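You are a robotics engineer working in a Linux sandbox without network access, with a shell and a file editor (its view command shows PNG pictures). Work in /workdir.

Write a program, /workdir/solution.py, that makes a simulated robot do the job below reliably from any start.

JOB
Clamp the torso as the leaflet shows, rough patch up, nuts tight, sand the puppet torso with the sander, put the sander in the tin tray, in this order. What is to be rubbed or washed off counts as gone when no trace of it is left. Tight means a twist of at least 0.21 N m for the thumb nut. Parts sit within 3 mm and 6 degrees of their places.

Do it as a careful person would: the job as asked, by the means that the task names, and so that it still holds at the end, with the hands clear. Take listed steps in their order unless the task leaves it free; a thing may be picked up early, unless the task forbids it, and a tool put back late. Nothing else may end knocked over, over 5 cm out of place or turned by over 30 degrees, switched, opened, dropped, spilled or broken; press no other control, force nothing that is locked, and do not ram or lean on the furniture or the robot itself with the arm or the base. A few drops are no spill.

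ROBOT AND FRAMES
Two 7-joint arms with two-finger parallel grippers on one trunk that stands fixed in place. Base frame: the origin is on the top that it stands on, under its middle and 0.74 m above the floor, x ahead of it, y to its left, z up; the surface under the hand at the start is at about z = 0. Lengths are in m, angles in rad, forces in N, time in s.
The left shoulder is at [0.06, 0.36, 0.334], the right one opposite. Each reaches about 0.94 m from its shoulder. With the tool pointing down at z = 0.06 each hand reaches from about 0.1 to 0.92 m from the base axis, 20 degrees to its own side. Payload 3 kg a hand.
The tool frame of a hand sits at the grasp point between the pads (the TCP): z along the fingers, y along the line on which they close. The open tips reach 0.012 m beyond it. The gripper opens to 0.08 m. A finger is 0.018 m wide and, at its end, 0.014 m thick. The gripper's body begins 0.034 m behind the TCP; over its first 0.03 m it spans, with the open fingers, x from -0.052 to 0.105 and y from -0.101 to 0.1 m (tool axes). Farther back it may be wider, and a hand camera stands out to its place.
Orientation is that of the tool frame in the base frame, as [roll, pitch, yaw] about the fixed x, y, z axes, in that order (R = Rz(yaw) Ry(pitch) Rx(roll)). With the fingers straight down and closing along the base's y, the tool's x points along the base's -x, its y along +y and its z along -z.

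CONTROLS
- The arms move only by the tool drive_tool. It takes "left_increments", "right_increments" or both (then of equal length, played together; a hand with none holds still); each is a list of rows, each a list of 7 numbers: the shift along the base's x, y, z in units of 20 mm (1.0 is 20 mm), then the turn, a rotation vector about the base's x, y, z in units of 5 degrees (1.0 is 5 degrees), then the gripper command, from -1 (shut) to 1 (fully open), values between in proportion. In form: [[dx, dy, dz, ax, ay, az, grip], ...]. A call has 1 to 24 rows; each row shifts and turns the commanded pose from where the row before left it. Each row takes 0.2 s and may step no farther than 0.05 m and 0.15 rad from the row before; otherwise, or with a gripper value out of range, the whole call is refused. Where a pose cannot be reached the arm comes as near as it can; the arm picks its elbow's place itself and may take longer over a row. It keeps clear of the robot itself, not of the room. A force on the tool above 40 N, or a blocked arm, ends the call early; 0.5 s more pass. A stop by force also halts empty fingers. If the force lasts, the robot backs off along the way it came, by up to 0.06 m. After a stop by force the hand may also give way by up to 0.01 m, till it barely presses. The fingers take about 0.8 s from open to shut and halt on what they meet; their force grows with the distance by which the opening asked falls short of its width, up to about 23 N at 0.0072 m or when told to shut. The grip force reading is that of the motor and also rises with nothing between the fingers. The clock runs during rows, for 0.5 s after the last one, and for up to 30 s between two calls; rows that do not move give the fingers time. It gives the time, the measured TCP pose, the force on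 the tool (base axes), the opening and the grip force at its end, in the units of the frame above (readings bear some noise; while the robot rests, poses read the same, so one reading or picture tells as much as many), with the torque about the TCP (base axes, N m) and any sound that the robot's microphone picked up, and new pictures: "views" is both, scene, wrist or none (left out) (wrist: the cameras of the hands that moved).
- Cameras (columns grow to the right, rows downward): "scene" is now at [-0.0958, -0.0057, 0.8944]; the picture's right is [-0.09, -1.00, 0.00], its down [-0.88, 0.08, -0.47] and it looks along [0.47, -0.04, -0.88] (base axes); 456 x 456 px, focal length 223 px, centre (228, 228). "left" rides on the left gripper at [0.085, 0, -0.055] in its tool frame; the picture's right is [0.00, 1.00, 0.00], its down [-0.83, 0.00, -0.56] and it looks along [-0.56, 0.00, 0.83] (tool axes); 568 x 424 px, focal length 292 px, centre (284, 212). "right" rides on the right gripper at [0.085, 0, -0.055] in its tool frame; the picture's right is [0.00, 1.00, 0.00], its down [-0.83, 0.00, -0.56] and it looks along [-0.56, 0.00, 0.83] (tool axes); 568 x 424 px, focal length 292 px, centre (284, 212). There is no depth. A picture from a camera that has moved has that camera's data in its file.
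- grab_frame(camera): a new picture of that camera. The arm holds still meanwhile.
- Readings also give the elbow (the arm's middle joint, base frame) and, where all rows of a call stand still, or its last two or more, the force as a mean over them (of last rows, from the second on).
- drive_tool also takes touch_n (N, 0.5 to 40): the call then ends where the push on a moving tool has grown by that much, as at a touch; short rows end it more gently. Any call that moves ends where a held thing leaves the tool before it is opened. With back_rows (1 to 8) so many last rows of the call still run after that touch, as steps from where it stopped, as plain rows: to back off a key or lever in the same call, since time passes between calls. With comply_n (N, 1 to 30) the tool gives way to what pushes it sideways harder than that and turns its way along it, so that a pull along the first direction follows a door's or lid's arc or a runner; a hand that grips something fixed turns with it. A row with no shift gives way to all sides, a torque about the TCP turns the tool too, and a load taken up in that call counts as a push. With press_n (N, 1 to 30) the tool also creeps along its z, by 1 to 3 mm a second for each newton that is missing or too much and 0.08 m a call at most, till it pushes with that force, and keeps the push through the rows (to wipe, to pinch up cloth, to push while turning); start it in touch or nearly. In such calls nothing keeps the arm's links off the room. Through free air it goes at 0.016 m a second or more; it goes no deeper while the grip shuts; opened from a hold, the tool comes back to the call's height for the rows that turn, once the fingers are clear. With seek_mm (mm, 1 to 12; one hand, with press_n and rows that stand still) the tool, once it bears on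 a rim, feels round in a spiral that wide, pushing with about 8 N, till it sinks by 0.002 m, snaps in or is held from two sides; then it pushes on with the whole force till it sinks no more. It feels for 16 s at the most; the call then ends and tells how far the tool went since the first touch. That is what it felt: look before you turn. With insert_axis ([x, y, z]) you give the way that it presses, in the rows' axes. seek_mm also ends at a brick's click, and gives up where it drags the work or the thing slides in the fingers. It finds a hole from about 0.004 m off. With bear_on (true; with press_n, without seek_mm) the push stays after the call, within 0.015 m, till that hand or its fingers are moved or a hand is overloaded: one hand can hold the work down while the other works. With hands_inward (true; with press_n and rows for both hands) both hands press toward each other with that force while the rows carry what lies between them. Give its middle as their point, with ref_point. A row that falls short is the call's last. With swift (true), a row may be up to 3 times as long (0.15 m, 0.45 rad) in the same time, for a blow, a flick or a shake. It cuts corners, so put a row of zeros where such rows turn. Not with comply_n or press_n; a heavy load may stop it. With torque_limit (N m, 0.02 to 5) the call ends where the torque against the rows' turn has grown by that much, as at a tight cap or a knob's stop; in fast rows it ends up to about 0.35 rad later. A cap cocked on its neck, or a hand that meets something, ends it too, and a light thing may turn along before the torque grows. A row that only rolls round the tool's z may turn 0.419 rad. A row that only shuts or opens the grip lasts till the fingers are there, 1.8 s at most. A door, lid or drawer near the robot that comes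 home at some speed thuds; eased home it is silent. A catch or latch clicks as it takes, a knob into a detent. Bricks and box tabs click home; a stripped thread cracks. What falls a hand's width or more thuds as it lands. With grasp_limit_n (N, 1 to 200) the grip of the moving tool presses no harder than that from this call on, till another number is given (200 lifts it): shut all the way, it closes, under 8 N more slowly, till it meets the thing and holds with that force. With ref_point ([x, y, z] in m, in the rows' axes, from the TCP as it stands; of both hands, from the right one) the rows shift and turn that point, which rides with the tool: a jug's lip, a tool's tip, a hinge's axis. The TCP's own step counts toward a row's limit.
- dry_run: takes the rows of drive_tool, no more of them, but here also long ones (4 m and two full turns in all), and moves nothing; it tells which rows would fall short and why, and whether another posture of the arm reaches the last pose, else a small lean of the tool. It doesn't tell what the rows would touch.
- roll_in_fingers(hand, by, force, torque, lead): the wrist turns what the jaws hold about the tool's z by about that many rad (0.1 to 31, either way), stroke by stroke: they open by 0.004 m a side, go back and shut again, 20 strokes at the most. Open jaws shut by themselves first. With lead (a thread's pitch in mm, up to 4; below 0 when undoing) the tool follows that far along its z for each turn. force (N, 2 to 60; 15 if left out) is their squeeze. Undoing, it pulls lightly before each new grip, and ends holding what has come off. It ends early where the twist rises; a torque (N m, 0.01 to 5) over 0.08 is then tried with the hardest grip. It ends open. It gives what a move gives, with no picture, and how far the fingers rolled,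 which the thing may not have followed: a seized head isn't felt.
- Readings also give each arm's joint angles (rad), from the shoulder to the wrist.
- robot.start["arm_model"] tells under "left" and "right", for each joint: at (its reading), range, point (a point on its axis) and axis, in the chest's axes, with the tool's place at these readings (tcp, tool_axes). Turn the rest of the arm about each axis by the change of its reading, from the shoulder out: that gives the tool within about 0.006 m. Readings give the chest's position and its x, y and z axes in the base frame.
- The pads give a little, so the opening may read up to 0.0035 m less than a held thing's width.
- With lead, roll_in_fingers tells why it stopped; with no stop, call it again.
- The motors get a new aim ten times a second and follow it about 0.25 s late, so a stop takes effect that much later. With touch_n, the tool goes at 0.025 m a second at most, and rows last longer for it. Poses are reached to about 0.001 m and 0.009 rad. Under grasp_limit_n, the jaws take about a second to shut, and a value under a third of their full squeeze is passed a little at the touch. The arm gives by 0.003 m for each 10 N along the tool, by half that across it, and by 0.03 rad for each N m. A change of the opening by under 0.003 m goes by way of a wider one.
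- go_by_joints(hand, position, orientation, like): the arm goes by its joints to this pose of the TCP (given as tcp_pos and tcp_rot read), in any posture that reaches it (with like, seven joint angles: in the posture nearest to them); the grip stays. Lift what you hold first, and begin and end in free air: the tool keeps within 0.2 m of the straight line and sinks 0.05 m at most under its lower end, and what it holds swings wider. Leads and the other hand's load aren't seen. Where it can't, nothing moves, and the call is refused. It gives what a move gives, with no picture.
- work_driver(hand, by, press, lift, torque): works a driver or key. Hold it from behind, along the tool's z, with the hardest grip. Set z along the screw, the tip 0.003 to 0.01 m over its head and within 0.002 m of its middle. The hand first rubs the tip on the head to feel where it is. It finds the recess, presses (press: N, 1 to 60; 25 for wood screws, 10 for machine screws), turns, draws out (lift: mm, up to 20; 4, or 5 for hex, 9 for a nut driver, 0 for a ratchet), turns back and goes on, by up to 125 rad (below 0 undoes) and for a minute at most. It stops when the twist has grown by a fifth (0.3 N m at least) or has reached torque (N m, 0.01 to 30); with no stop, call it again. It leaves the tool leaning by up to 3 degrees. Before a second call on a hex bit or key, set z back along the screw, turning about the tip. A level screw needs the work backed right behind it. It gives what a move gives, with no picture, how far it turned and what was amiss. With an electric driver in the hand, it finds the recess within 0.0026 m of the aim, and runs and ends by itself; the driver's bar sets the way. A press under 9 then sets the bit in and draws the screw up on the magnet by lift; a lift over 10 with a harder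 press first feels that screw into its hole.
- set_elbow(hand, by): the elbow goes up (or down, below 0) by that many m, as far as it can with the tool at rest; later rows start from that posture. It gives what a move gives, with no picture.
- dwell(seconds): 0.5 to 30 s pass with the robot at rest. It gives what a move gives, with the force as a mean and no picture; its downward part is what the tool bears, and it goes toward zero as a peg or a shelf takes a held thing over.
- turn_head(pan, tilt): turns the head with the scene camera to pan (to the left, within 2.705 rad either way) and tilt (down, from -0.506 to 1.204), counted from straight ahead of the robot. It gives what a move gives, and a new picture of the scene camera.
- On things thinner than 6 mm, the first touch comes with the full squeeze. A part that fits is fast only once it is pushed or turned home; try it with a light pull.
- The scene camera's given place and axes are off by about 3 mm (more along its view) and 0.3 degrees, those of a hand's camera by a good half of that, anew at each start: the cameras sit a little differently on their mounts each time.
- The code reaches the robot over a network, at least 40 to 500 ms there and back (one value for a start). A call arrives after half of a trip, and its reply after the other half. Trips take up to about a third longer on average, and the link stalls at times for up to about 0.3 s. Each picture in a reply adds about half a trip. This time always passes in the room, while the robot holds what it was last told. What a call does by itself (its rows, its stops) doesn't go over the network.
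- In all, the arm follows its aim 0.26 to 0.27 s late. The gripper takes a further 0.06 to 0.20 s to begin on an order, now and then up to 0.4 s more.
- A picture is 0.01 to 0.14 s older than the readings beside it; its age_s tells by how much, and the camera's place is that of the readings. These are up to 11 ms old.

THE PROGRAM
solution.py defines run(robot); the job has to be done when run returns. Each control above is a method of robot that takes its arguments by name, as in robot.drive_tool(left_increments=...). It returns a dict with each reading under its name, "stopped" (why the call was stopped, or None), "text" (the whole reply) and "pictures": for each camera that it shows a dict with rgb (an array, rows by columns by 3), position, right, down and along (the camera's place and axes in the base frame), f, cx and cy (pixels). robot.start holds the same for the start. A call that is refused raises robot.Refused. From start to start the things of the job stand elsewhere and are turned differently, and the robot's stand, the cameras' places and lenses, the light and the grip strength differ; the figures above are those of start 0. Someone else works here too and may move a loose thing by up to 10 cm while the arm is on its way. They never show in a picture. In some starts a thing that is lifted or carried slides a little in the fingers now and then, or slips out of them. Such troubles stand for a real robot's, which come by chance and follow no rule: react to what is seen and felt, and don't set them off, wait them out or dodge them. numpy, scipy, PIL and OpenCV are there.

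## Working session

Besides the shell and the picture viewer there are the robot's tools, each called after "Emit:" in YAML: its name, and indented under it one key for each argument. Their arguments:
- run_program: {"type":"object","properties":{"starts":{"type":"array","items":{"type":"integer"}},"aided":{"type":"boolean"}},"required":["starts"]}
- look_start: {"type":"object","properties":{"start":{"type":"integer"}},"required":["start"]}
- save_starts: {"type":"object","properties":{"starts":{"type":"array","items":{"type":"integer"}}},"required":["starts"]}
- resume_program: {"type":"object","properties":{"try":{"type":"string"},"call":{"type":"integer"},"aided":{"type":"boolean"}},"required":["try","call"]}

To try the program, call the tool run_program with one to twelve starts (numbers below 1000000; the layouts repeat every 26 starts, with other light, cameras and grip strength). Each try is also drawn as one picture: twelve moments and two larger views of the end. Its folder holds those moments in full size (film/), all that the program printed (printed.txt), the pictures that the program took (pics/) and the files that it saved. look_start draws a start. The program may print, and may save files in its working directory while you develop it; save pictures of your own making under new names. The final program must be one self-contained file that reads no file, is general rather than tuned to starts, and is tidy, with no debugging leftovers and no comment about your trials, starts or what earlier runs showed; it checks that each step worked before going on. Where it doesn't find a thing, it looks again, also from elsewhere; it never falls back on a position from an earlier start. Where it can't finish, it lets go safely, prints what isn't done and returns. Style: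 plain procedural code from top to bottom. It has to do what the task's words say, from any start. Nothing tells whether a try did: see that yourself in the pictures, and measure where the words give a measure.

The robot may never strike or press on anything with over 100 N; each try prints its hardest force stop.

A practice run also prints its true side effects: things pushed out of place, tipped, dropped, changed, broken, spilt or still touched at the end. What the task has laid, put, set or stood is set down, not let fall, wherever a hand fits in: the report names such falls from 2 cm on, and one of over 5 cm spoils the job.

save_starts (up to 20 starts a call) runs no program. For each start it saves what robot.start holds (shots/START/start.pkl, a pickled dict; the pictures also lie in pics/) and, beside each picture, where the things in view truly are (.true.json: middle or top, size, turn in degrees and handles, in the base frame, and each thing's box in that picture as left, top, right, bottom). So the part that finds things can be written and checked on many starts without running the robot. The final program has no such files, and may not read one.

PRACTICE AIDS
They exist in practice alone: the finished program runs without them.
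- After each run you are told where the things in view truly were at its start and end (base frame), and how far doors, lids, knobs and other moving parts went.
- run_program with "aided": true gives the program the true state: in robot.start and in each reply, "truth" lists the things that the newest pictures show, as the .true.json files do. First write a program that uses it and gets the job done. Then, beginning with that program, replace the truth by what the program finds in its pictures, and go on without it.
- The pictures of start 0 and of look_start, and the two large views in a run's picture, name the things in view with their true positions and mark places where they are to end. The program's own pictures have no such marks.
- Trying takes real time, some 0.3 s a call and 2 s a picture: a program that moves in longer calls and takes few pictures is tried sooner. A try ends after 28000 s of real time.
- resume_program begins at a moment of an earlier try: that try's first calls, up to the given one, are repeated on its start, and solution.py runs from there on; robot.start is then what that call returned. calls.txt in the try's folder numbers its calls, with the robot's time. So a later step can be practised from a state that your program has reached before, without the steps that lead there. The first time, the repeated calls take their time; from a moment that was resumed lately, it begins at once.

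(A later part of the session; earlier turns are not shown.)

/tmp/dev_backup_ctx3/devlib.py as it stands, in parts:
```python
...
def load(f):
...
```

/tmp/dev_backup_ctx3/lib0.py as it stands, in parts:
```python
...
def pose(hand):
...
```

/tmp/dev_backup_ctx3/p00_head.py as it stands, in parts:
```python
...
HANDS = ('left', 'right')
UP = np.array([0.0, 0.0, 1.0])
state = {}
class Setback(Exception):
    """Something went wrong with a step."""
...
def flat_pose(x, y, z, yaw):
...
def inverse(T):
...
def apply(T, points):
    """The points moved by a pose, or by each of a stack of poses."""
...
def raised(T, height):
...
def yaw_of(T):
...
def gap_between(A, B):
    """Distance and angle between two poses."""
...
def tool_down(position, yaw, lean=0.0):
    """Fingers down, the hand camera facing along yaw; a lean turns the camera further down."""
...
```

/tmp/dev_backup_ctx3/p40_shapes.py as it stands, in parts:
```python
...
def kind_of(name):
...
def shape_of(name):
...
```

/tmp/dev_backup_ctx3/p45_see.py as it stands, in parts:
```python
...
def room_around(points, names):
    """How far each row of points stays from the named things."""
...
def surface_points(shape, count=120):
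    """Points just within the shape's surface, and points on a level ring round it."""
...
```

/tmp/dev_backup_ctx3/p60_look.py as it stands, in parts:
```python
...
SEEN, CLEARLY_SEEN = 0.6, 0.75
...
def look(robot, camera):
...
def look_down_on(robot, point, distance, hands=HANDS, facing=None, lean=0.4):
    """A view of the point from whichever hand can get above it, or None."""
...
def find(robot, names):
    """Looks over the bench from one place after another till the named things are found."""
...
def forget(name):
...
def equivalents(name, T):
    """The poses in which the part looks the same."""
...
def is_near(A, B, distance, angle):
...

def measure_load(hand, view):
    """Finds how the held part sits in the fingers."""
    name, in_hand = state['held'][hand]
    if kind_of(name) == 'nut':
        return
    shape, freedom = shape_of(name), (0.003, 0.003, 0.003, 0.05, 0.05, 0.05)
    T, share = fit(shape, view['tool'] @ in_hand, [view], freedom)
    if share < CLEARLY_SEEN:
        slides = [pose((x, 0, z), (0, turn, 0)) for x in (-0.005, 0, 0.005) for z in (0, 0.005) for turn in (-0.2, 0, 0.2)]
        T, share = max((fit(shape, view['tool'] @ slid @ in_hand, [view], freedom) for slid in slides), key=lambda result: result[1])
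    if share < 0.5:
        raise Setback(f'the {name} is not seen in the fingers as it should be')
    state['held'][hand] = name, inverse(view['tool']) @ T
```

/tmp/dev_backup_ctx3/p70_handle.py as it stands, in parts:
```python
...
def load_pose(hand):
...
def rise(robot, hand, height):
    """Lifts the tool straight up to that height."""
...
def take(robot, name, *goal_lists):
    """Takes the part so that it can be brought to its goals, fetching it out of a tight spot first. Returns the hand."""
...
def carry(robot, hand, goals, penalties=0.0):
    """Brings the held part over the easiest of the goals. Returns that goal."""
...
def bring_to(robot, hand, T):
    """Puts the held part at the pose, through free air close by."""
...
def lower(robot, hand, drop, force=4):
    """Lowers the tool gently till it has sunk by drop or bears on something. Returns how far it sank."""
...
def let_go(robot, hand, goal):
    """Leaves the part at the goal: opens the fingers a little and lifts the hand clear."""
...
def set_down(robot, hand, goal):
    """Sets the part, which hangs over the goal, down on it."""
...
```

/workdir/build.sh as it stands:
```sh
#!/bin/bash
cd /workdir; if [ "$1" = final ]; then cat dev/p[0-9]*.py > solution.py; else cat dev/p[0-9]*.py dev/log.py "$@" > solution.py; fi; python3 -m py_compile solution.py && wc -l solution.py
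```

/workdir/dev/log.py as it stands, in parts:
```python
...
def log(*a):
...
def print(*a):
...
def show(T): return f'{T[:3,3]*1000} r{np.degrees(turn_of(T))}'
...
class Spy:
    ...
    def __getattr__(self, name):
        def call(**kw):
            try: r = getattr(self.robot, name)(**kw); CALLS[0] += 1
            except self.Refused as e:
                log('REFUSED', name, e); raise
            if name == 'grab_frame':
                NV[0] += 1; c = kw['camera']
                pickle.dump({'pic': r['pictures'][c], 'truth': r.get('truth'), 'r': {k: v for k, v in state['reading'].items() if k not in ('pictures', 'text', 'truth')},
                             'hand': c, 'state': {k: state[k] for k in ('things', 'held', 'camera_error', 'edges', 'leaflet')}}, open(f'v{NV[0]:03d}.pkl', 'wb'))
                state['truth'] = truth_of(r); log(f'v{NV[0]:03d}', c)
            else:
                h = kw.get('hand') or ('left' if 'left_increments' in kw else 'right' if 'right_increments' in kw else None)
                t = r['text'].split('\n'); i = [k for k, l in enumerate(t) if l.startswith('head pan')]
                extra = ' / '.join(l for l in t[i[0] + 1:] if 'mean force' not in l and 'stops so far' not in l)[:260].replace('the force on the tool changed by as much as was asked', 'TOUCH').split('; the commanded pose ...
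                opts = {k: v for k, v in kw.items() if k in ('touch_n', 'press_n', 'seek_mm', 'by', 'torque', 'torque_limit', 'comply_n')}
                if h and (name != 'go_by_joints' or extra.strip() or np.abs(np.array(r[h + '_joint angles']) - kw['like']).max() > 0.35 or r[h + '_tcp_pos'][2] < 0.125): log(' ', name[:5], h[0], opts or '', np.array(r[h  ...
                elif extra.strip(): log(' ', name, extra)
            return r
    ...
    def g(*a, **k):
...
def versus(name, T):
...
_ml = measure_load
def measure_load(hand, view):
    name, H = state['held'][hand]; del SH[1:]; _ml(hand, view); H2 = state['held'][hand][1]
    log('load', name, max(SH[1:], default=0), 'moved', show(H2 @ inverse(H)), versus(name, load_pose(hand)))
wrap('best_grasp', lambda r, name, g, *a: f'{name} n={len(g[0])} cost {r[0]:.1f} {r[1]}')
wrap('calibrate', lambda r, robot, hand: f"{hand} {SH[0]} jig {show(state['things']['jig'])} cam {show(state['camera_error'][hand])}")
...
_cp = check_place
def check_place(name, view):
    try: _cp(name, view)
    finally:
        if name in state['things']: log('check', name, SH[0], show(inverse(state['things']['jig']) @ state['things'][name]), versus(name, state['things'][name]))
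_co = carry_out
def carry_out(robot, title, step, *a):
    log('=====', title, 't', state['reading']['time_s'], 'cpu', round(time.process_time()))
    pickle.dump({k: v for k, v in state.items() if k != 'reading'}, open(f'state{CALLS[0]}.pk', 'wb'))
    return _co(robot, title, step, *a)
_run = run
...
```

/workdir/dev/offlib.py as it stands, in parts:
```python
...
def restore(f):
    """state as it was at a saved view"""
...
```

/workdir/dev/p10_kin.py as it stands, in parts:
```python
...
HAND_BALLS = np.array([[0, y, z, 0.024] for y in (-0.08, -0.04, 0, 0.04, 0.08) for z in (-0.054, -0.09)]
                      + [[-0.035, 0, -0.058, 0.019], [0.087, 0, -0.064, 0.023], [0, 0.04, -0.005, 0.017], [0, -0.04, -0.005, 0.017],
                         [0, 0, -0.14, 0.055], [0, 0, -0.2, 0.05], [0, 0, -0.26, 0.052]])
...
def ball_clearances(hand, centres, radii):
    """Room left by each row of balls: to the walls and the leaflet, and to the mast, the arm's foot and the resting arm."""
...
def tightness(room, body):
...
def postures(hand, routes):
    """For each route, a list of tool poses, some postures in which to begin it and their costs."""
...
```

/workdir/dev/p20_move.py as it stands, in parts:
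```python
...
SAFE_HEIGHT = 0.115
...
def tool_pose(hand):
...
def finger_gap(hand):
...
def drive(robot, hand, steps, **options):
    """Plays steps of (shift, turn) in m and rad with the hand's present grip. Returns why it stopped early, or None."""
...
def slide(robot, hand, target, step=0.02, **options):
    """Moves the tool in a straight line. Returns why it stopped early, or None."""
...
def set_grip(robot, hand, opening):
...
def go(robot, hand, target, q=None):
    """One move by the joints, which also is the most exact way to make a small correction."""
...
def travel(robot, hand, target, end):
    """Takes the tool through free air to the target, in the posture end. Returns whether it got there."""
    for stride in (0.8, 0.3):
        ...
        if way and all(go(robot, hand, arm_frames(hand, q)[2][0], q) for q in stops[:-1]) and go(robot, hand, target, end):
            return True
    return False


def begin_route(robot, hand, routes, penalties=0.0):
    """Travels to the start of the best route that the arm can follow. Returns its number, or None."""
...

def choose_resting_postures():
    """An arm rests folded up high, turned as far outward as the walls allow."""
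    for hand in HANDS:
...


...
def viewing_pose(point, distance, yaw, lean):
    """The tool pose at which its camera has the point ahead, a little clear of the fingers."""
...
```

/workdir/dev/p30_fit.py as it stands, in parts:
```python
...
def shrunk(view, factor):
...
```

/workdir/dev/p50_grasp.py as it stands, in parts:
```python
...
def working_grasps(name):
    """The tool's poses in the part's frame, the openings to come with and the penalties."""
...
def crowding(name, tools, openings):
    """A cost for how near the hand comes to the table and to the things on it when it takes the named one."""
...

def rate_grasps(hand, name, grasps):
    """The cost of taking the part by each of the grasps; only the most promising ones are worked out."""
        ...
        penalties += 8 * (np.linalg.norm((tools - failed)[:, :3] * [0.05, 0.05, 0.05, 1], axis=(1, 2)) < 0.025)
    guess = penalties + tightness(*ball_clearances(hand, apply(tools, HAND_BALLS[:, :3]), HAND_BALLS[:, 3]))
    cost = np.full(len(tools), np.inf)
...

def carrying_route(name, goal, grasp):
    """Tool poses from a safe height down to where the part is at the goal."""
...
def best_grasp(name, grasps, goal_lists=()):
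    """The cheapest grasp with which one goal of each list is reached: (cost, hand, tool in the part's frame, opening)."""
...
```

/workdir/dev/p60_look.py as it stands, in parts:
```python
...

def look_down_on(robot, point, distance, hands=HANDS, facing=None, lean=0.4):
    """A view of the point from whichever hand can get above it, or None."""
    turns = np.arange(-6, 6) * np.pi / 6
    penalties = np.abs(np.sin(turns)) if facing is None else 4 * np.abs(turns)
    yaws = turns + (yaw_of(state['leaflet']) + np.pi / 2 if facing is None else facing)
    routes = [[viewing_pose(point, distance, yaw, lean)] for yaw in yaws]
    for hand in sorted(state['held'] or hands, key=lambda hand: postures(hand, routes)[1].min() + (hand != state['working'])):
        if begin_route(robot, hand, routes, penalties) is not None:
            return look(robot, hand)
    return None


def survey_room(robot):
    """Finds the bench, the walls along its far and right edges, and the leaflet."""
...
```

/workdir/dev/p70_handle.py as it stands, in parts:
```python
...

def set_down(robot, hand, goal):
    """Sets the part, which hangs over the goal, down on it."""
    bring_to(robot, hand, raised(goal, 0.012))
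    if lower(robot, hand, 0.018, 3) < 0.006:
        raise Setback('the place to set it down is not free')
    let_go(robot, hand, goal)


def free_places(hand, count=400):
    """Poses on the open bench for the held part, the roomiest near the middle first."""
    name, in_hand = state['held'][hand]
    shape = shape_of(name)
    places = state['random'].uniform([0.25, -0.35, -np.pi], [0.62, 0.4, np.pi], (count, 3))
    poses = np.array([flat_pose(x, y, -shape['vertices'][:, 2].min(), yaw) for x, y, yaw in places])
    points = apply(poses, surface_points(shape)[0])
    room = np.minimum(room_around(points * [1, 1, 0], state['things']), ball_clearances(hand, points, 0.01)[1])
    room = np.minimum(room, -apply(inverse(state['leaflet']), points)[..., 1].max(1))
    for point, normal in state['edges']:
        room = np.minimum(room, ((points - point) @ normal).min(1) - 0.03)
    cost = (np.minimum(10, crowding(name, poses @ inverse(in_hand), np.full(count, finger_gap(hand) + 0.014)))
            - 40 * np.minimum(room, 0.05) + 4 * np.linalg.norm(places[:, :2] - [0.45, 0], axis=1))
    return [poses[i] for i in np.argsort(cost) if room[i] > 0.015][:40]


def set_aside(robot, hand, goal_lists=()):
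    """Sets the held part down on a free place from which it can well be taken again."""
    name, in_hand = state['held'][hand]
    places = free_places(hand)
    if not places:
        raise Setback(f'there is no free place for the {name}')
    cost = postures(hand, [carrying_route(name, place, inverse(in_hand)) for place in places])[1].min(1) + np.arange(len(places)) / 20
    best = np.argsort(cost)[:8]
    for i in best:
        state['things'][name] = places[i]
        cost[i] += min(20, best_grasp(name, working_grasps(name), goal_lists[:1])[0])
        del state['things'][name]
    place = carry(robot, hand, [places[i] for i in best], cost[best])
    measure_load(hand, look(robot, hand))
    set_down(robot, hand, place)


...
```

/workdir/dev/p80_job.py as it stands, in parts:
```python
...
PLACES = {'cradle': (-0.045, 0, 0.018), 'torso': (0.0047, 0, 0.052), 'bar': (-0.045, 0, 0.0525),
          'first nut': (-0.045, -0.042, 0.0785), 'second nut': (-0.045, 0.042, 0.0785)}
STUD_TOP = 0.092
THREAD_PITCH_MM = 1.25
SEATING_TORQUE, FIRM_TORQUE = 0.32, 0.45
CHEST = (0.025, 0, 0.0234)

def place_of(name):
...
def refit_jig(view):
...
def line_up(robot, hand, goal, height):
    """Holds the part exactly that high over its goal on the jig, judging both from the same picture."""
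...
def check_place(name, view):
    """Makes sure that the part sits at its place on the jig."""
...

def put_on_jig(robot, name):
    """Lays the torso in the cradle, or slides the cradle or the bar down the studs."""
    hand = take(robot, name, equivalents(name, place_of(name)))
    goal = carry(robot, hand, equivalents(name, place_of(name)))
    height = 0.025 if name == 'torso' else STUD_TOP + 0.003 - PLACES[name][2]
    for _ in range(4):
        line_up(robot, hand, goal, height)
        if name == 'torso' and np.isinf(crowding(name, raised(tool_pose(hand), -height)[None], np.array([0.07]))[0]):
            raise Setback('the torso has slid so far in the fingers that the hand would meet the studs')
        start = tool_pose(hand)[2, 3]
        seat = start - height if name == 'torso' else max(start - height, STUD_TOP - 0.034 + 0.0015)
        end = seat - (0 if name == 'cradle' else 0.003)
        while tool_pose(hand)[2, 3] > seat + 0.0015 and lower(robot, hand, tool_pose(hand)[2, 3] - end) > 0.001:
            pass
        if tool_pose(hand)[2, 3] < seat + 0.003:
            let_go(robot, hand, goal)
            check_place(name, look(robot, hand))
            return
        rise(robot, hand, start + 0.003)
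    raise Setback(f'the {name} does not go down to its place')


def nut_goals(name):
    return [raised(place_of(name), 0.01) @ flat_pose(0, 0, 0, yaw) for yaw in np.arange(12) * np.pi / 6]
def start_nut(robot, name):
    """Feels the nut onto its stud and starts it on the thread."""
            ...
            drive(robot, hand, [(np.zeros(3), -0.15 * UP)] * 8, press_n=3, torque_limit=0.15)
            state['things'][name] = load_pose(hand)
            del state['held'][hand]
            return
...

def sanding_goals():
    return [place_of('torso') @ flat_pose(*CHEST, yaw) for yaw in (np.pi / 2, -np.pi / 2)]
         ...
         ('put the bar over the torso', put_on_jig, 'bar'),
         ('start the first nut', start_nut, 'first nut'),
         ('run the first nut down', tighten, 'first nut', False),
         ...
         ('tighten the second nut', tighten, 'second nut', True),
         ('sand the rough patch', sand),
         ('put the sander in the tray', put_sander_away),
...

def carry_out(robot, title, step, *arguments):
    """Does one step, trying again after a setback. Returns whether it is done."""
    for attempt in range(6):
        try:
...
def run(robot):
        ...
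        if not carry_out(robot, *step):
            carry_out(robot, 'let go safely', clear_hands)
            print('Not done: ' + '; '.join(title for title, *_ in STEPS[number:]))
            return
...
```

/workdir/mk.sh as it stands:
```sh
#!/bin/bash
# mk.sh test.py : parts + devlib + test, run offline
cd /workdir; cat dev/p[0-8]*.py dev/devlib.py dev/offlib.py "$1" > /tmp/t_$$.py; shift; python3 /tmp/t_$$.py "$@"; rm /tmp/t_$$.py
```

```bash
cd /workdir && python3 - <<'EOF'
s=open('dev/p60_look.py').read()
i=s.index('def measure_load')
s=s[:i]+'''def measure_load(hand, view):
    """Finds how the held part sits in the fingers, where it may have slid and swung."""
    name, in_hand = state['held'][hand]
    if kind_of(name) == 'nut':
        return
    shape, freedom, coarse = shape_of(name), (0.004, 0.004, 0.004, 0.1, 0.1, 0.1), shrunk(view, 4)
    slides = [(x, z, turn) for x in range(-14, 15, 7) for z in (0, 7) for turn in range(-48, 49, 12)]
    fits = []
    for x, z, turn in sorted(slides, key=lambda slid: np.linalg.norm(slid * np.array([1, 1, 0.5]))):
        slid = pose((x / 1000, 0, z / 1000), (0, np.radians(turn), 0))
        fits.append(fit(shape, view['tool'] @ slid @ in_hand, [coarse], freedom, (8, 6, 4, 3, 2, 1.5)))
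        T, share = max(fits, key=lambda result: result[1])
        if share > 0.92 - 0.01 * len(fits) and len(fits) > 5 * (share < 0.92) and share > CLEARLY_SEEN:
            break
    if share < SEEN:
        raise Setback(f'the {name} is not seen in the fingers as it should be')
    state['held'][hand] = name, inverse(view['tool']) @ fit(shape, T, [view], freedom, (5, 3, 2, 1.5))[0]
'''
open('dev/p60_look.py','w').write(s)
EOF
cat > dev/t34.py <<'EOF'
import sys
np.set_printoptions(precision=1,suppress=True)
rng=np.random.default_rng(int(sys.argv[1]))
files=[f for f in sorted(glob.glob('runs/035_start*/v*.pkl'))]
rng.shuffle(files); count={}
_fit=fit; SH=[]
def fit(*a,**k):
    r=_fit(*a,**k); SH.append(round(float(r[1]),2)); return r
for f in files:
    d=pickle.load(open(f,'rb'))
    if d['hand'] not in d['state']['held']: continue
    name=d['state']['held'][d['hand']][0]
    if 'nut' in name or count.get(name,0)>=14: continue
    count[name]=count.get(name,0)+1
    v=restore(f); hand=v['camera']; t0=time.time(); del SH[:]
    try: measure_load(hand,v)
    except Setback: print(f,name,'FAILED',max(SH)); continue
    H=state['held'][hand][1]; out=f'{f[9:]} {name} n={len(SH)-1} coarse {max(SH[:-1])} fine {SH[-1]} |'
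    for k in range(4):
        sl=pose((rng.uniform(-.012,.012),rng.uniform(-.002,.002),rng.uniform(0,.008)),(0,rng.uniform(-.35,.35),0))
        state['held'][hand]=name,inverse(sl)@H; del SH[:]
        try:
            measure_load(hand,v); g=gap_between(state['held'][hand][1],H); out+=f' {g[0]*1000:.1f}/{np.degrees(g[1]):.1f}({len(SH)-1})'+('BAD%s'%max(SH[:-1]) if g[0]>0.001 else '')
        except Setback: out+=' fail'
    print(out)
EOF
./mk.sh dev/t34.py 0 | sort -k2,2
```

```text
start10/v028.pkl bar n=1 coarse 1.0 fine 0.83 | 0.0/0.0(2) 0.0/0.0(1) 0.0/0.0(1) 0.0/0.0(1)
start10/v032.pkl bar n=1 coarse 1.0 fine 0.68 | 0.0/0.1(1) 0.2/0.1(1) 0.0/0.0(1) 0.0/0.1(2)
start10/v033.pkl bar n=1 coarse 1.0 fine 0.65 | 0.4/0.2(5) 0.0/0.0(2) 2.9/1.1(6)BAD0.86 0.1/0.3(1)
start10/v034.pkl bar n=1 coarse 1.0 fine 0.67 | 0.0/0.0(6) 6.9/2.5(8)BAD0.85 6.6/2.4(10)BAD0.85 0.0/0.0(4)
start11/v025.pkl bar n=1 coarse 1.0 fine 0.85 | 0.0/0.0(1) 0.1/0.2(6) 0.1/0.1(1) 0.0/0.0(1)
start11/v026.pkl bar n=1 coarse 1.0 fine 0.88 | 13.3/3.8(6)BAD0.87 0.0/0.0(6) 0.0/0.0(2) 0.0/0.0(2)
start6/v033.pkl bar n=1 coarse 1.0 fine 0.84 | 0.0/0.1(1) 0.0/0.0(5) 6.7/2.5(9)BAD0.85 0.0/0.1(4)
start6/v034.pkl bar n=1 coarse 1.0 fine 0.84 | 7.3/2.7(6)BAD0.88 3.6/6.1(6)BAD0.89 0.1/0.2(3) 0.1/0.2(1)
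start8/v037.pkl bar n=1 coarse 1.0 fine 0.81 | 0.0/0.0(1) 0.0/0.0(2) 0.0/0.0(4) 0.0/0.1(6)
start8/v038.pkl bar n=1 coarse 1.0 fine 0.81 | 0.0/0.1(4) 0.0/0.1(6) 0.0/0.0(1) 5.6/2.5(6)BAD0.87
start9/v022.pkl bar n=1 coarse 1.0 fine 0.92 | 0.0/0.0(3) 0.0/0.0(1) 0.0/0.0(2) 7.6/2.6(10)BAD0.83
start9/v023.pkl bar n=1 coarse 1.0 fine 0.91 | 3.7/1.3(3)BAD0.92 17.4/3.9(6)BAD0.88 0.0/0.1(1) 7.3/2.9(10)BAD0.83
start9/v025.pkl bar n=1 coarse 1.0 fine 0.91 | 1.3/0.6(6)BAD0.89 4.0/1.4(17)BAD0.89 0.0/0.1(1) 0.0/0.0(6)
start9/v026.pkl bar n=1 coarse 1.0 fine 0.91 | 0.0/0.0(11) 0.0/0.0(2) 0.0/0.0(6) 2.3/0.9(1)BAD0.97
start10/v011.pkl cradle n=1 coarse 0.94 fine 0.94 | 0.0/0.0(2) 0.0/0.0(3) 0.0/0.0(2) 0.0/0.0(1)
start11/v009.pkl cradle n=1 coarse 0.99 fine 0.99 | 0.0/0.0(2) 0.0/0.0(1) 0.0/0.0(1) 0.0/0.0(2)
start12/v010.pkl cradle n=1 coarse 0.99 fine 0.89 | 0.0/0.0(5) 0.0/0.0(9) 0.0/0.0(2) 0.0/0.0(17)
start12/v011.pkl cradle n=1 coarse 0.99 fine 0.92 | 0.0/0.0(1) 0.0/0.0(5) 0.0/0.0(1) 0.0/0.0(13)
start12/v017.pkl cradle n=1 coarse 1.0 fine 0.93 | 0.0/0.0(11) 0.0/0.0(1) 0.0/0.0(2) 0.0/0.0(1)
start12/v019.pkl cradle n=1 coarse 1.0 fine 0.97 | 0.0/0.0(5) 0.0/0.0(1) 0.0/0.0(1) 3.5/1.4(10)BAD0.88
start6/v009.pkl cradle n=1 coarse 0.99 fine 0.93 | 0.0/0.0(5) 0.0/0.0(7) 0.0/0.0(2) 0.0/0.0(5)
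start7/v012.pkl cradle n=1 coarse 1.0 fine 0.85 | 0.5/0.6(1) 0.0/0.0(1) 0.0/0.0(4) 0.0/0.0(3)
start7/v015.pkl cradle n=1 coarse 1.0 fine 0.93 | 0.0/0.0(6) 0.0/0.0(5) 0.0/0.0(1) 0.0/0.0(6)
start7/v016.pkl cradle n=1 coarse 1.0 fine 0.93 | 0.0/0.1(2) 0.0/0.1(7) 0.1/0.1(1) 0.0/0.0(9)
start8/v010.pkl cradle n=1 coarse 1.0 fine 0.95 | 0.0/0.0(4) 0.0/0.0(1) 0.0/0.0(2) 0.0/0.0(2)
start8/v011.pkl cradle n=1 coarse 0.96 fine 0.94 | 1.6/2.0(3)BAD0.92 0.0/0.0(4) 0.0/0.0(1) 2.0/2.5(4)BAD0.92
start9/v009.pkl cradle n=1 coarse 1.0 fine 0.96 | 0.0/0.0(4) 0.0/0.0(2) 0.0/0.0(5) 0.0/0.0(6)
start9/v010.pkl cradle n=1 coarse 0.96 fine 0.95 | 0.0/0.0(4) 0.0/0.0(4) 2.5/3.1(11)BAD0.92 2.5/3.1(1)BAD0.92
start10/v064.pkl sander n=1 coarse 0.97 fine 0.69 | 4.3/8.1(6)BAD0.91 0.0/0.0(1) 0.0/0.0(1) 0.0/0.0(1)
start10/v065.pkl sander n=1 coarse 0.97 fine 0.7 | 2.8/4.5(2)BAD0.92 0.0/0.0(7) 0.0/0.0(5) 1.4/2.1(1)BAD0.97
start11/v056.pkl sander n=1 coarse 1.0 fine 0.95 | 1.0/0.4(3)BAD1.0 0.0/0.0(1) 2.0/0.4(3)BAD0.97 0.0/0.1(3)
start11/v058.pkl sander n=1 coarse 0.97 fine 0.7 | 0.0/0.0(8) 3.1/3.6(6)BAD0.88 2.1/0.3(6)BAD0.97 2.8/5.0(4)BAD0.93
start11/v060.pkl sander n=1 coarse 0.94 fine 0.72 | 0.0/0.0(6) 0.0/0.0(1) 0.0/0.1(3) 0.0/0.1(6)
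start6/v059.pkl sander n=1 coarse 1.0 fine 0.97 | 0.0/0.0(2) 0.0/0.0(1) 0.0/0.0(2) 3.4/1.9(1)BAD0.92
start6/v060.pkl sander n=1 coarse 0.95 fine 0.78 | 1.8/5.0(2)BAD0.93 0.9/2.9(1) 2.4/6.5(6)BAD0.87 3.3/8.4(1)BAD0.93
start6/v061.pkl sander n=1 coarse 1.0 fine 0.97 | 3.6/5.2(1)BAD0.96 0.0/0.0(3) 0.0/0.0(1) 3.8/5.4(1)BAD0.93
start6/v062.pkl sander n=1 coarse 1.0 fine 0.97 | 0.0/0.0(3) 2.0/1.2(1)BAD0.97 3.5/5.0(2)BAD0.97 1.0/0.7(3)BAD1.0
start6/v063.pkl sander n=1 coarse 1.0 fine 0.97 | 0.0/0.0(8) 0.0/0.0(2) 0.0/0.0(2) 0.0/0.0(2)
start6/v064.pkl sander n=1 coarse 1.0 fine 0.74 | 0.0/0.0(1) 0.0/0.0(1) 0.0/0.0(1) 0.0/0.0(1)
start8/v068.pkl sander n=1 coarse 1.0 fine 0.75 | 1.7/4.4(1)BAD1.0 1.7/4.2(3)BAD1.0 0.0/0.1(1) 1.8/4.5(1)BAD0.96
start8/v073.pkl sander n=1 coarse 0.98 fine 0.88 | 1.5/1.0(1)BAD0.98 0.4/1.4(1) 0.1/0.1(2) 0.4/1.4(3)
start8/v074.pkl sander n=1 coarse 1.0 fine 0.75 | 0.0/0.0(1) 0.0/0.0(1) 0.0/0.0(3) 0.0/0.0(2)
start10/v019.pkl torso n=8 coarse 0.84 fine 0.62 | 0.0/0.0(21) 0.0/0.0(30) 0.0/0.0(15) 0.0/0.0(9)
start12/v028.pkl torso n=6 coarse 0.92 fine 0.75 | 0.0/0.0(7) 0.0/0.0(6) 0.0/0.0(17) 0.0/0.0(1)
start12/v030.pkl torso n=1 coarse 0.95 fine 0.73 | 0.0/0.0(16) 0.0/0.0(9) 0.0/0.0(2) 0.0/0.0(7)
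start2/v021.pkl torso n=5 coarse 0.94 fine 0.89 | 0.0/0.0(1) 0.0/0.0(1) 31.0/24.1(8)BAD0.89 0.0/0.0(5)
start3/v023.pkl torso n=6 coarse 0.88 fine 0.73 | 0.0/0.0(6) 0.0/0.0(6) 0.0/0.0(6) 0.0/0.0(6)
start4/v026.pkl torso n=1 coarse 0.95 fine 0.88 | 0.0/0.0(1) 0.0/0.0(17) 0.0/0.0(9) 0.0/0.0(1)
start4/v033.pkl torso n=1 coarse 0.93 fine 0.81 | 0.0/0.0(2) 0.0/0.0(5) 0.0/0.0(5) 0.0/0.0(9)
start4/v034.pkl torso n=1 coarse 0.95 fine 0.87 | 0.0/0.0(1) 0.0/0.0(1) 0.0/0.0(1) 2.7/8.1(6)BAD0.86
start6/v027.pkl torso n=2 coarse 0.93 fine 0.8 | 0.0/0.0(6) 0.0/0.0(2) 0.0/0.0(6) 0.0/0.0(1)
start7/v031.pkl torso n=2 coarse 0.93 fine 0.74 | 0.0/0.0(6) 0.0/0.0(4) 0.0/0.0(7) 0.0/0.0(9)
start7/v038.pkl torso n=2 coarse 0.92 fine 0.77 | 0.0/0.0(1) 0.0/0.0(6) 0.0/0.0(9) 0.0/0.0(1)
start7/v041.pkl torso n=5 coarse 0.94 fine 0.72 | 0.0/0.0(4) 0.0/0.0(4) 0.0/0.0(5) 0.0/0.0(6)
start8/v022.pkl torso n=1 coarse 0.99 fine 0.84 | 0.0/0.0(4) 0.0/0.0(1) 0.0/0.0(1) 0.0/0.0(4)
start9/v018.pkl torso n=2 coarse 0.93 fine 0.89 | 0.0/0.0(4) 0.0/0.0(17) 0.0/0.0(8) 0.0/0.0(7)
```

```bash
cd /workdir && python3 - <<'EOF'
s=open('dev/p60_look.py').read()
i=s.index('def measure_load')
s=s[:i]+'''def measure_load(hand, view):
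    """Finds how the held part sits in the fingers, where it may have slid and swung."""
    name, in_hand = state['held'][hand]
    if kind_of(name) == 'nut':
        return
    shape, freedom, small = shape_of(name), (0.004, 0.004, 0.004, 0.1, 0.1, 0.1), shrunk(view, 4)
    expected, fits = view['tool'] @ in_hand, []
    for shifts, turns, enough in (([0], [0], 0.93), ((-0.01, -0.005, 0, 0.005, 0.01), (-0.3, -0.1, 0.1, 0.3), 0.85),
                                  ((-0.015, 0, 0.015), (-0.9, -0.7, -0.5, 0, 0.5, 0.7, 0.9), SEEN)):
        slides = [pose((x, 0, z), (0, turn, 0)) for x in shifts for z in {0, shifts[-1] / 2} for turn in turns]
        fits += [fit(shape, view['tool'] @ slid @ in_hand, [small], freedom, (8, 6, 4, 3, 2, 1.5)) for slid in slides]
        fits.sort(key=lambda result: -result[1])
        if fits[0][1] > enough and (len(fits) > 1 or is_near(fits[0][0], expected, 0.002, 0.04)):
            finer = [(*fit(shape, T, [view], freedom, (6, 4, 3, 2, 1.5)), share) for T, share in fits[:10]]
            state['held'][hand] = name, inverse(view['tool']) @ max(finer, key=lambda result: result[1] + result[2])[0]
            return
    raise Setback(f'the {name} is not seen in the fingers as it should be')
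'''
open('dev/p60_look.py','w').write(s)
EOF
./mk.sh dev/t34.py 0 | sort -k2,2 | sed 's/coarse.*|//'
```

```text
start10/v028.pkl bar n=1  0.0/0.0(50) 0.0/0.0(50) 0.0/0.1(50) 0.0/0.0(50)
start10/v032.pkl bar n=1  0.0/0.1(50) 0.0/0.1(50) 0.0/0.0(50) 0.0/0.0(50)
start10/v033.pkl bar n=1  0.4/0.1(50) 0.1/0.3(50) 0.3/0.3(50) 0.1/0.2(50)
start10/v034.pkl bar n=50  0.4/0.2(50) 0.0/0.0(50) 0.4/0.2(50) 0.4/0.2(50)
start11/v025.pkl bar n=1  0.0/0.0(50) 0.0/0.1(50) 0.1/0.2(50) 0.1/0.2(50)
start11/v026.pkl bar n=1  0.0/0.0(50) 0.0/0.0(50) 0.0/0.0(50) 0.0/0.0(50)
start6/v033.pkl bar n=1  0.0/0.1(50) 0.0/0.1(50) 0.0/0.0(50) 0.0/0.0(50)
start6/v034.pkl bar n=1  0.0/0.0(50) 0.0/0.0(50) 0.0/0.0(50) 0.0/0.1(50)
start8/v037.pkl bar n=1  0.0/0.1(50) 0.0/0.1(50) 0.0/0.0(50) 0.0/0.1(50)
start8/v038.pkl bar n=1  0.0/0.1(50) 0.1/0.1(50) 0.0/0.1(50) 0.0/0.1(50)
start9/v022.pkl bar n=1  0.0/0.1(50) 0.0/0.0(50) 0.0/0.0(50) 0.0/0.0(50)
start9/v023.pkl bar n=1  0.0/0.0(50) 0.0/0.1(50) 0.0/0.0(50) 0.0/0.0(50)
start9/v025.pkl bar n=1  0.0/0.0(50) 0.0/0.0(50) 0.0/0.1(50) 0.0/0.0(50)
start9/v026.pkl bar n=1  0.0/0.0(50) 0.0/0.0(50) 0.0/0.0(50) 0.0/0.0(50)
start10/v011.pkl cradle n=1  0.0/0.0(50) 0.0/0.0(50) 0.0/0.0(50) 0.0/0.0(50)
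start11/v009.pkl cradle n=1  0.0/0.0(50) 0.0/0.0(50) 0.0/0.0(50) 0.0/0.0(50)
start12/v010.pkl cradle n=1  0.0/0.0(50) 0.0/0.0(50) 0.0/0.0(50) 0.0/0.0(50)
start12/v011.pkl cradle n=1  0.0/0.0(50) 0.0/0.0(50) 0.0/0.0(50) 0.0/0.0(50)
start12/v017.pkl cradle n=1  0.0/0.0(50) 0.0/0.0(50) 0.0/0.0(50) 0.0/0.0(50)
start12/v019.pkl cradle n=1  0.0/0.0(50) 0.0/0.0(50) 0.0/0.0(50) 0.0/0.0(50)
start6/v009.pkl cradle n=1  0.0/0.0(50) 0.0/0.0(50) 0.0/0.0(50) 0.0/0.0(50)
start7/v012.pkl cradle n=1  0.0/0.0(50) 0.0/0.0(50) 0.0/0.0(50) 0.0/0.0(50)
start7/v015.pkl cradle n=1  0.0/0.0(50) 0.0/0.0(50) 0.0/0.0(50) 0.0/0.0(50)
start7/v016.pkl cradle n=1  0.0/0.0(50) 0.0/0.0(50) 0.0/0.0(50) 0.0/0.0(50)
start8/v010.pkl cradle n=1  0.0/0.0(50) 0.0/0.0(50) 0.0/0.0(50) 0.0/0.0(50)
start8/v011.pkl cradle n=1  0.0/0.0(50) 0.0/0.0(50) 0.0/0.0(50) 0.0/0.0(50)
start9/v009.pkl cradle n=1  0.0/0.0(50) 0.0/0.0(50) 0.0/0.0(50) 0.0/0.0(50)
start9/v010.pkl cradle n=1  0.0/0.0(50) 0.0/0.0(50) 0.0/0.0(50) 0.0/0.0(50)
start10/v064.pkl sander n=1  0.0/0.0(50) 1.4/1.9(50)BAD1.0 1.4/1.9(50)BAD1.0 0.0/0.0(1)
start10/v065.pkl sander n=1  2.6/0.3(50)BAD1.0 2.6/0.4(50)BAD1.0 2.6/0.3(50)BAD1.0 0.0/0.0(50)
start11/v056.pkl sander n=50  1.0/0.5(50)BAD1.0 0.0/0.1(50) 0.0/0.0(50) 0.0/0.0(50)
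start11/v058.pkl sander n=1  0.0/0.0(50) 2.1/0.3(50)BAD1.0 2.1/0.3(50)BAD1.0 2.7/1.6(50)BAD1.0
start11/v060.pkl sander n=1  2.0/0.7(50)BAD0.97 2.0/0.7(50)BAD1.0 1.6/2.0(50)BAD0.94 2.0/0.7(50)BAD1.0
start6/v059.pkl sander n=50  0.0/0.0(50) 0.0/0.0(50) 0.0/0.0(50) 0.0/0.0(50)
start6/v060.pkl sander n=1  1.4/2.1(50)BAD1.0 0.9/2.9(50) 0.9/2.9(50) 0.9/2.9(50)
start6/v061.pkl sander n=50  0.0/0.0(50) 0.0/0.0(50) 0.0/0.0(50) 0.0/0.0(50)
start6/v062.pkl sander n=1  0.0/0.0(50) 0.0/0.0(50) 0.0/0.0(50) 0.0/0.0(50)
start6/v063.pkl sander n=1  0.0/0.0(50) 0.0/0.0(50) 0.0/0.0(50) 0.0/0.0(50)
start6/v064.pkl sander n=1  0.0/0.0(50) 0.0/0.0(50) 0.0/0.0(50) 0.0/0.0(50)
start8/v068.pkl sander n=1  0.0/0.0(50) 0.9/2.6(50) 0.0/0.0(50) 1.9/4.7(50)BAD1.0
start8/v073.pkl sander n=50  0.0/0.1(50) 0.0/0.0(50) 0.1/0.1(50) 0.1/0.1(50)
start8/v074.pkl sander n=1  0.0/0.0(50) 0.0/0.0(50) 0.0/0.0(50) 0.0/0.0(50)
start10/v019.pkl torso n=92  0.0/0.0(92) 0.0/0.0(92) 0.0/0.0(92) 0.0/0.0(92)
start12/v028.pkl torso n=50  0.0/0.0(50) 0.0/0.0(50) 0.0/0.0(50) 0.0/0.0(50)
start12/v030.pkl torso n=50  0.0/0.0(50) 0.0/0.0(50) 0.0/0.0(50) 0.0/0.0(50)
start2/v021.pkl torso n=50  0.0/0.0(50) 0.0/0.0(50) 0.0/0.0(50) 0.0/0.0(50)
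start3/v023.pkl torso n=50  0.0/0.0(50) 0.0/0.0(50) 0.0/0.0(50) 0.0/0.0(50)
start4/v026.pkl torso n=1  0.0/0.0(50) 0.0/0.0(50) 0.0/0.0(50) 0.0/0.0(50)
start4/v033.pkl torso n=50  0.0/0.0(50) 0.0/0.0(50) 0.0/0.0(50) 0.0/0.0(50)
start4/v034.pkl torso n=1  0.0/0.0(50) 0.0/0.0(50) 0.0/0.0(50) 0.0/0.0(50)
start6/v027.pkl torso n=50  0.0/0.0(50) 0.0/0.0(50) 0.0/0.0(50) 0.0/0.0(50)
start7/v031.pkl torso n=50  0.0/0.0(50) 0.0/0.0(50) 0.0/0.0(50) 0.0/0.0(50)
start7/v038.pkl torso n=50  0.0/0.0(50) 0.0/0.0(50) 0.0/0.0(50) 0.0/0.0(50)
start7/v041.pkl torso n=50  0.0/0.0(50) 0.0/0.0(50) 0.0/0.0(50) 0.0/0.0(50)
start8/v022.pkl torso n=1  0.0/0.0(50) 0.0/0.0(50) 0.0/0.0(50) 0.0/0.0(50)
start9/v018.pkl torso n=50  0.0/0.0(50) 0.0/0.0(50) 0.0/0.0(50) 0.0/0.0(50)
```

```bash
cd /workdir && python3 - <<'EOF'
def sub(f, a, b):
    s = open(f).read(); assert s.count(a) == 1, (f, a); open(f, 'w').write(s.replace(a, b))
def between(f, a, b, new):
    s = open(f).read(); i = s.index(a); j = s.index(b, i) if b else len(s); open(f, 'w').write(s[:i] + new + s[j:])
f='dev/p60_look.py'
sub(f, '''where it may have slid and swung."""
    name, in_hand = state['held'][hand]
    if kind_of(name) == 'nut':
        return
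''', '''where it may have slid and swung. Returns whether it was seen."""
    name, in_hand = state['held'][hand]
    if kind_of(name) == 'nut':
        return True
''')
sub(f, '''            return
    raise Setback(f'the {name} is not seen in the fingers as it should be')
''', '''            return True
    return False
''')
between(f, 'def look_down_on', 'def survey_room', '''def look_down_on(robot, point, distance, hands=HANDS, facing=None, lean=0.4):
    """A view of the point from whichever hand can get above it, or None."""
    turns = np.arange(-6, 6) * np.pi / 6
    penalties = np.abs(np.sin(turns)) if facing is None else 4 * np.abs(turns)
    yaws = turns + (yaw_of(state['leaflet']) + np.pi / 2 if facing is None else facing)
    routes = [[viewing_pose(point, distance, yaw, lean)] for yaw in yaws]
    for hand in by_ease(state['held'] or hands, routes):
        if begin_route(robot, hand, routes, penalties) is not None:
            return look(robot, hand)
    return None


''')
sub('dev/p20_move.py', 'def choose_resting_postures', '''def by_ease(hands, routes):
    """The hands, the one that can best follow one of the routes first."""
    return sorted(hands, key=lambda hand: postures(hand, routes)[1].min() + (hand != state['working']))


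def choose_resting_postures''')
f='dev/p70_handle.py'
between(f, 'def set_down', None, '''def set_down(robot, hand, goal):
    """Sets the part, which hangs over the goal, down on it."""
    bring_to(robot, hand, raised(goal, 0.025))
    if lower(robot, hand, 0.035, 3) < 0.015:
        raise Setback('the place to set it down is not free')
    let_go(robot, hand, goal)


def free_places(hand, count=2500):
    """Upright poses on the open bench for the held part, with room for the hand, the better ones first."""
    name, in_hand = state['held'][hand]
    shape, random = shape_of(name), state['random']
    places = random.uniform([0.18, -0.5, -np.pi], [0.68, 0.5, np.pi], (count, 3))
    poses = np.array([flat_pose(x, y, -shape['vertices'][:, 2].min(), yaw) for x, y, yaw in places])
    points = apply(poses, surface_points(shape)[0])
    room = np.minimum(room_around(points * [1, 1, 0], state['things']), np.minimum(*ball_clearances(hand, points, 0.015)))
    for point, normal in state['edges']:
        room = np.minimum(room, ((points - point) @ normal).min(1) - 0.03)
    poses, room = poses[room > 0.012], room[room > 0.012]
    tools = poses @ inverse(in_hand)
    cost = (crowding(name, tools, np.full(len(tools), finger_gap(hand) + 0.014)) + hand_tightness(hand, tools)
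            - 40 * np.minimum(room, 0.05) + 4 * np.linalg.norm(poses[:, :2, 3] - [0.45, 0], axis=1) + random.uniform(0, 1.5, len(room)))
    return poses[np.argsort(cost)[:min(80, np.isfinite(cost).sum())]]


def set_aside(robot, hand, goal_lists=()):
    """Sets the held part down on a free place from which it can well be taken again."""
    name, in_hand = state['held'][hand]
    places = free_places(hand)
    if not len(places):
        raise Setback(f'there is no free place for the {name}')
    cost = postures(hand, [carrying_route(name, place, inverse(in_hand)) for place in places])[1].min(1) + np.arange(len(places)) / 40
    best = np.argsort(cost)[:8]
    for i in best:
        state['things'][name] = places[i]
        cost[i] += min(20, best_grasp(name, working_grasps(name), goal_lists[:1])[0])
        del state['things'][name]
    place = carry(robot, hand, places[best], cost[best])
    measure_load(hand, look(robot, hand))
    set_down(robot, hand, place)


def clear_hands(robot):
    """Brings the working hand up and sets down what it holds."""
    hand = state['working']
    state['aim'][hand] = tool_pose(hand)
    if hand not in state['held'] and state['opening'][hand] == 0:
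        set_grip(robot, hand, finger_gap(hand) + 0.014)
    rise(robot, hand, SAFE_HEIGHT + 0.03)
    if hand in state['held']:
        set_aside(robot, hand)


def let_go_on_the_spot(robot):
    """Lowers what is still held till it bears on something, and leaves it there."""
    for hand in list(state['held']):
        lower(robot, hand, tool_pose(hand)[2, 3], 3)
        let_go(robot, hand, load_pose(hand))
''')
f='dev/p50_grasp.py'
sub(f, "def rate_grasps", '''def hand_tightness(hand, tools):
    return tightness(*ball_clearances(hand, apply(tools, HAND_BALLS[:, :3]), HAND_BALLS[:, 3]))


def rate_grasps''')
sub(f, "penalties + tightness(*ball_clearances(hand, apply(tools, HAND_BALLS[:, :3]), HAND_BALLS[:, 3]))", "penalties + hand_tightness(hand, tools)")
f='dev/p80_job.py'
sub(f, '''THREAD_PITCH_MM = 1.25
SEATING_TORQUE, FIRM_TORQUE = 0.32, 0.45
''', '''STROKE = 2.7
TIGHT, MOST_TWIST = 0.23, 0.7
''')
sub(f, '''        measure_load(hand, view)
        refit_jig(view)
''', '''        if not measure_load(hand, view):
            raise Setback('the part is not seen in the fingers as it should be')
        refit_jig(view)
''')
between(f, 'def put_on_jig', 'def nut_goals', '''def put_on_jig(robot, name):
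    """Lays the torso in the cradle, or slides the cradle or the bar down the studs."""
    hand = take(robot, name, equivalents(name, place_of(name)))
    goal = carry(robot, hand, equivalents(name, place_of(name)))
    height = 0.025 if name == 'torso' else STUD_TOP + 0.003 - PLACES[name][2]
    for _ in range(4):
        line_up(robot, hand, goal, height)
        start = tool_pose(hand)[2, 3]
        seat = start - height if name == 'torso' else max(start - height, STUD_TOP - 0.034 + 0.0015)
        end = seat - (0 if name == 'cradle' else 0.003)
        while tool_pose(hand)[2, 3] > seat + 0.0015 and lower(robot, hand, tool_pose(hand)[2, 3] - end) > 0.001:
            pass
        if tool_pose(hand)[2, 3] < seat + 0.007:
            let_go(robot, hand, goal)
            check_place(name, look(robot, hand))
            return
        rise(robot, hand, start + 0.003)
    raise Setback(f'the {name} does not go down to its place')


''')
between(f, "            state['things'][name] = load_pose(hand)\n", 'def sanding_goals', '''            let_go(robot, hand, load_pose(hand))
            return
        rise(robot, hand, tool_pose(hand)[2, 3] + 0.008)
    raise Setback(f'the {name} does not go onto its stud')


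def stroke_routes(name):
    """The ways for a hand to come down round the nut on its stud and to turn it by one stroke."""
    tools = [tool_down(apply(place_of(name), (0, 0, 0.0165)), yaw) for yaw in np.arange(12) * np.pi / 6]
    return [[raised(T, 0.05), *(T @ pose(turn=(0, 0, angle)) for angle in np.linspace(0, STROKE, 4))] for T in tools]


def tighten(robot, name):
    """Turns the nut stroke by stroke till three strokes have ended with more twist than the job asks for."""
    hand = by_ease(state['calibrated'] or HANDS, stroke_routes(name))[0]
    number = begin_route(robot, hand, stroke_routes(name))
    if number is None:
        raise Setback(f'the {hand} arm found no way to the {name}')
    set_grip(robot, hand, 0.048)
    refit_jig(look(robot, hand))
    start = stroke_routes(name)[number][1]
    go(robot, hand, raised(start, 0.025))
    if lower(robot, hand, 0.025) < 0.02:
        raise Setback(f'the fingers do not go round the {name}')
    tight_strokes = 0
    for _ in range(24):
        if slide(robot, hand, start):
            raise Setback(f'the open fingers met something at the {name}')
        set_grip(robot, hand, 0)
        if abs(finger_gap(hand) - 0.031) > 0.007:
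            forget(name)
            raise Setback(f'the {name} is not on its stud')
        stopped = drive(robot, hand, [(np.zeros(3), -STROKE / 9 * UP)] * 9, press_n=3, torque_limit=MOST_TWIST) or ''
        tight_strokes += 'torque' in stopped or state['reading'][hand + '_ft_torque'][2] > TIGHT
        set_grip(robot, hand, 0.048)
        if tight_strokes == 3:
            rise(robot, hand, SAFE_HEIGHT + 0.025)
            state['things'][name] = place_of(name)
            check_place(name, look(robot, hand))
            return
    raise Setback(f'the {name} does not get tight')


def screw_on(robot, name):
    if name not in state['things']:
        find(robot, [name])
    if np.linalg.norm((state['things'][name] - place_of(name))[:2, 3]) > 0.005:
        start_nut(robot, name)
    tighten(robot, name)


''')
between(f, "         ('start the first nut'", "         ('sand the rough", '''         ('screw the first nut on', screw_on, 'first nut'),
         ('screw the second nut on', screw_on, 'second nut'),
         ('retighten the first nut', screw_on, 'first nut'),
         ('retighten the second nut', screw_on, 'second nut'),
''')
sub(f, "for attempt in range(6):", "for attempt in range(10):")
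sub(f, "            carry_out(robot, 'let go safely', clear_hands)\n", "            if not carry_out(robot, 'set down what is held', clear_hands):\n                carry_out(robot, 'let go', let_go_on_the_spot, attempts=1)\n")
sub(f, "def carry_out(robot, title, step, *arguments):", "def carry_out(robot, title, step, *arguments, attempts=10):")
sub(f, "for attempt in range(10):", "for attempt in range(attempts):")
f='dev/log.py'
sub(f, "def carry_out(robot, title, step, *a):", "def carry_out(robot, title, step, *a, **k):")
sub(f, "return _co(robot, title, step, *a)", "return _co(robot, title, step, *a, **k)")
sub(f, "del SH[1:]; _ml(hand, view); H2", "del SH[1:]; ok = _ml(hand, view); H2")
sub(f, "log('load', name, max(SH[1:], default=0), 'moved', show(H2 @ inverse(H)), versus(name, load_pose(hand)))", "log('load', name, ok, len(SH) - 1, max(SH[1:], default=0), 'moved', show(H2 @ inverse(H)), versus(name, load_pose(hand))); return ok")
sub(f, "'gap', round(r[h + '_finger_gap'] * 1000, 1), extra,", "'gap', round(r[h + '_finger_gap'] * 1000, 1), *(['tq', r[h + '_ft_torque'][2], 'grip', r[h + '_gripper_force']] if 'torque_limit' in kw else []), extra,")
sub(f, "    try: _cp(name, view)\n", "    del SH[1:]\n    try: _cp(name, view)\n")
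sub(f, "log('check', name, SH[0],", "log('check', name, max(SH[1:]),")
EOF
./build.sh; cat > summ.sh <<'EOF'
#!/bin/bash
# summ.sh NNN : setbacks and key lines of a batch
for d in runs/$1_start*; do echo "== $d $(tail -1 $d/calls.txt | cut -d' ' -f1-3) refused $(grep -c REFUSED $d/log.txt) grip $(grep -o 'grip [0-9.]*' $d/log.txt | head -1)"; grep "PRINT\|thud\|crack\|passed its limit" $d/log.txt | grep -v "clamped and sanded" | cut -c1-${2:-170} | head -${3:-12}; done
EOF
chmod +x summ.sh
```

```text
1515 solution.py
```

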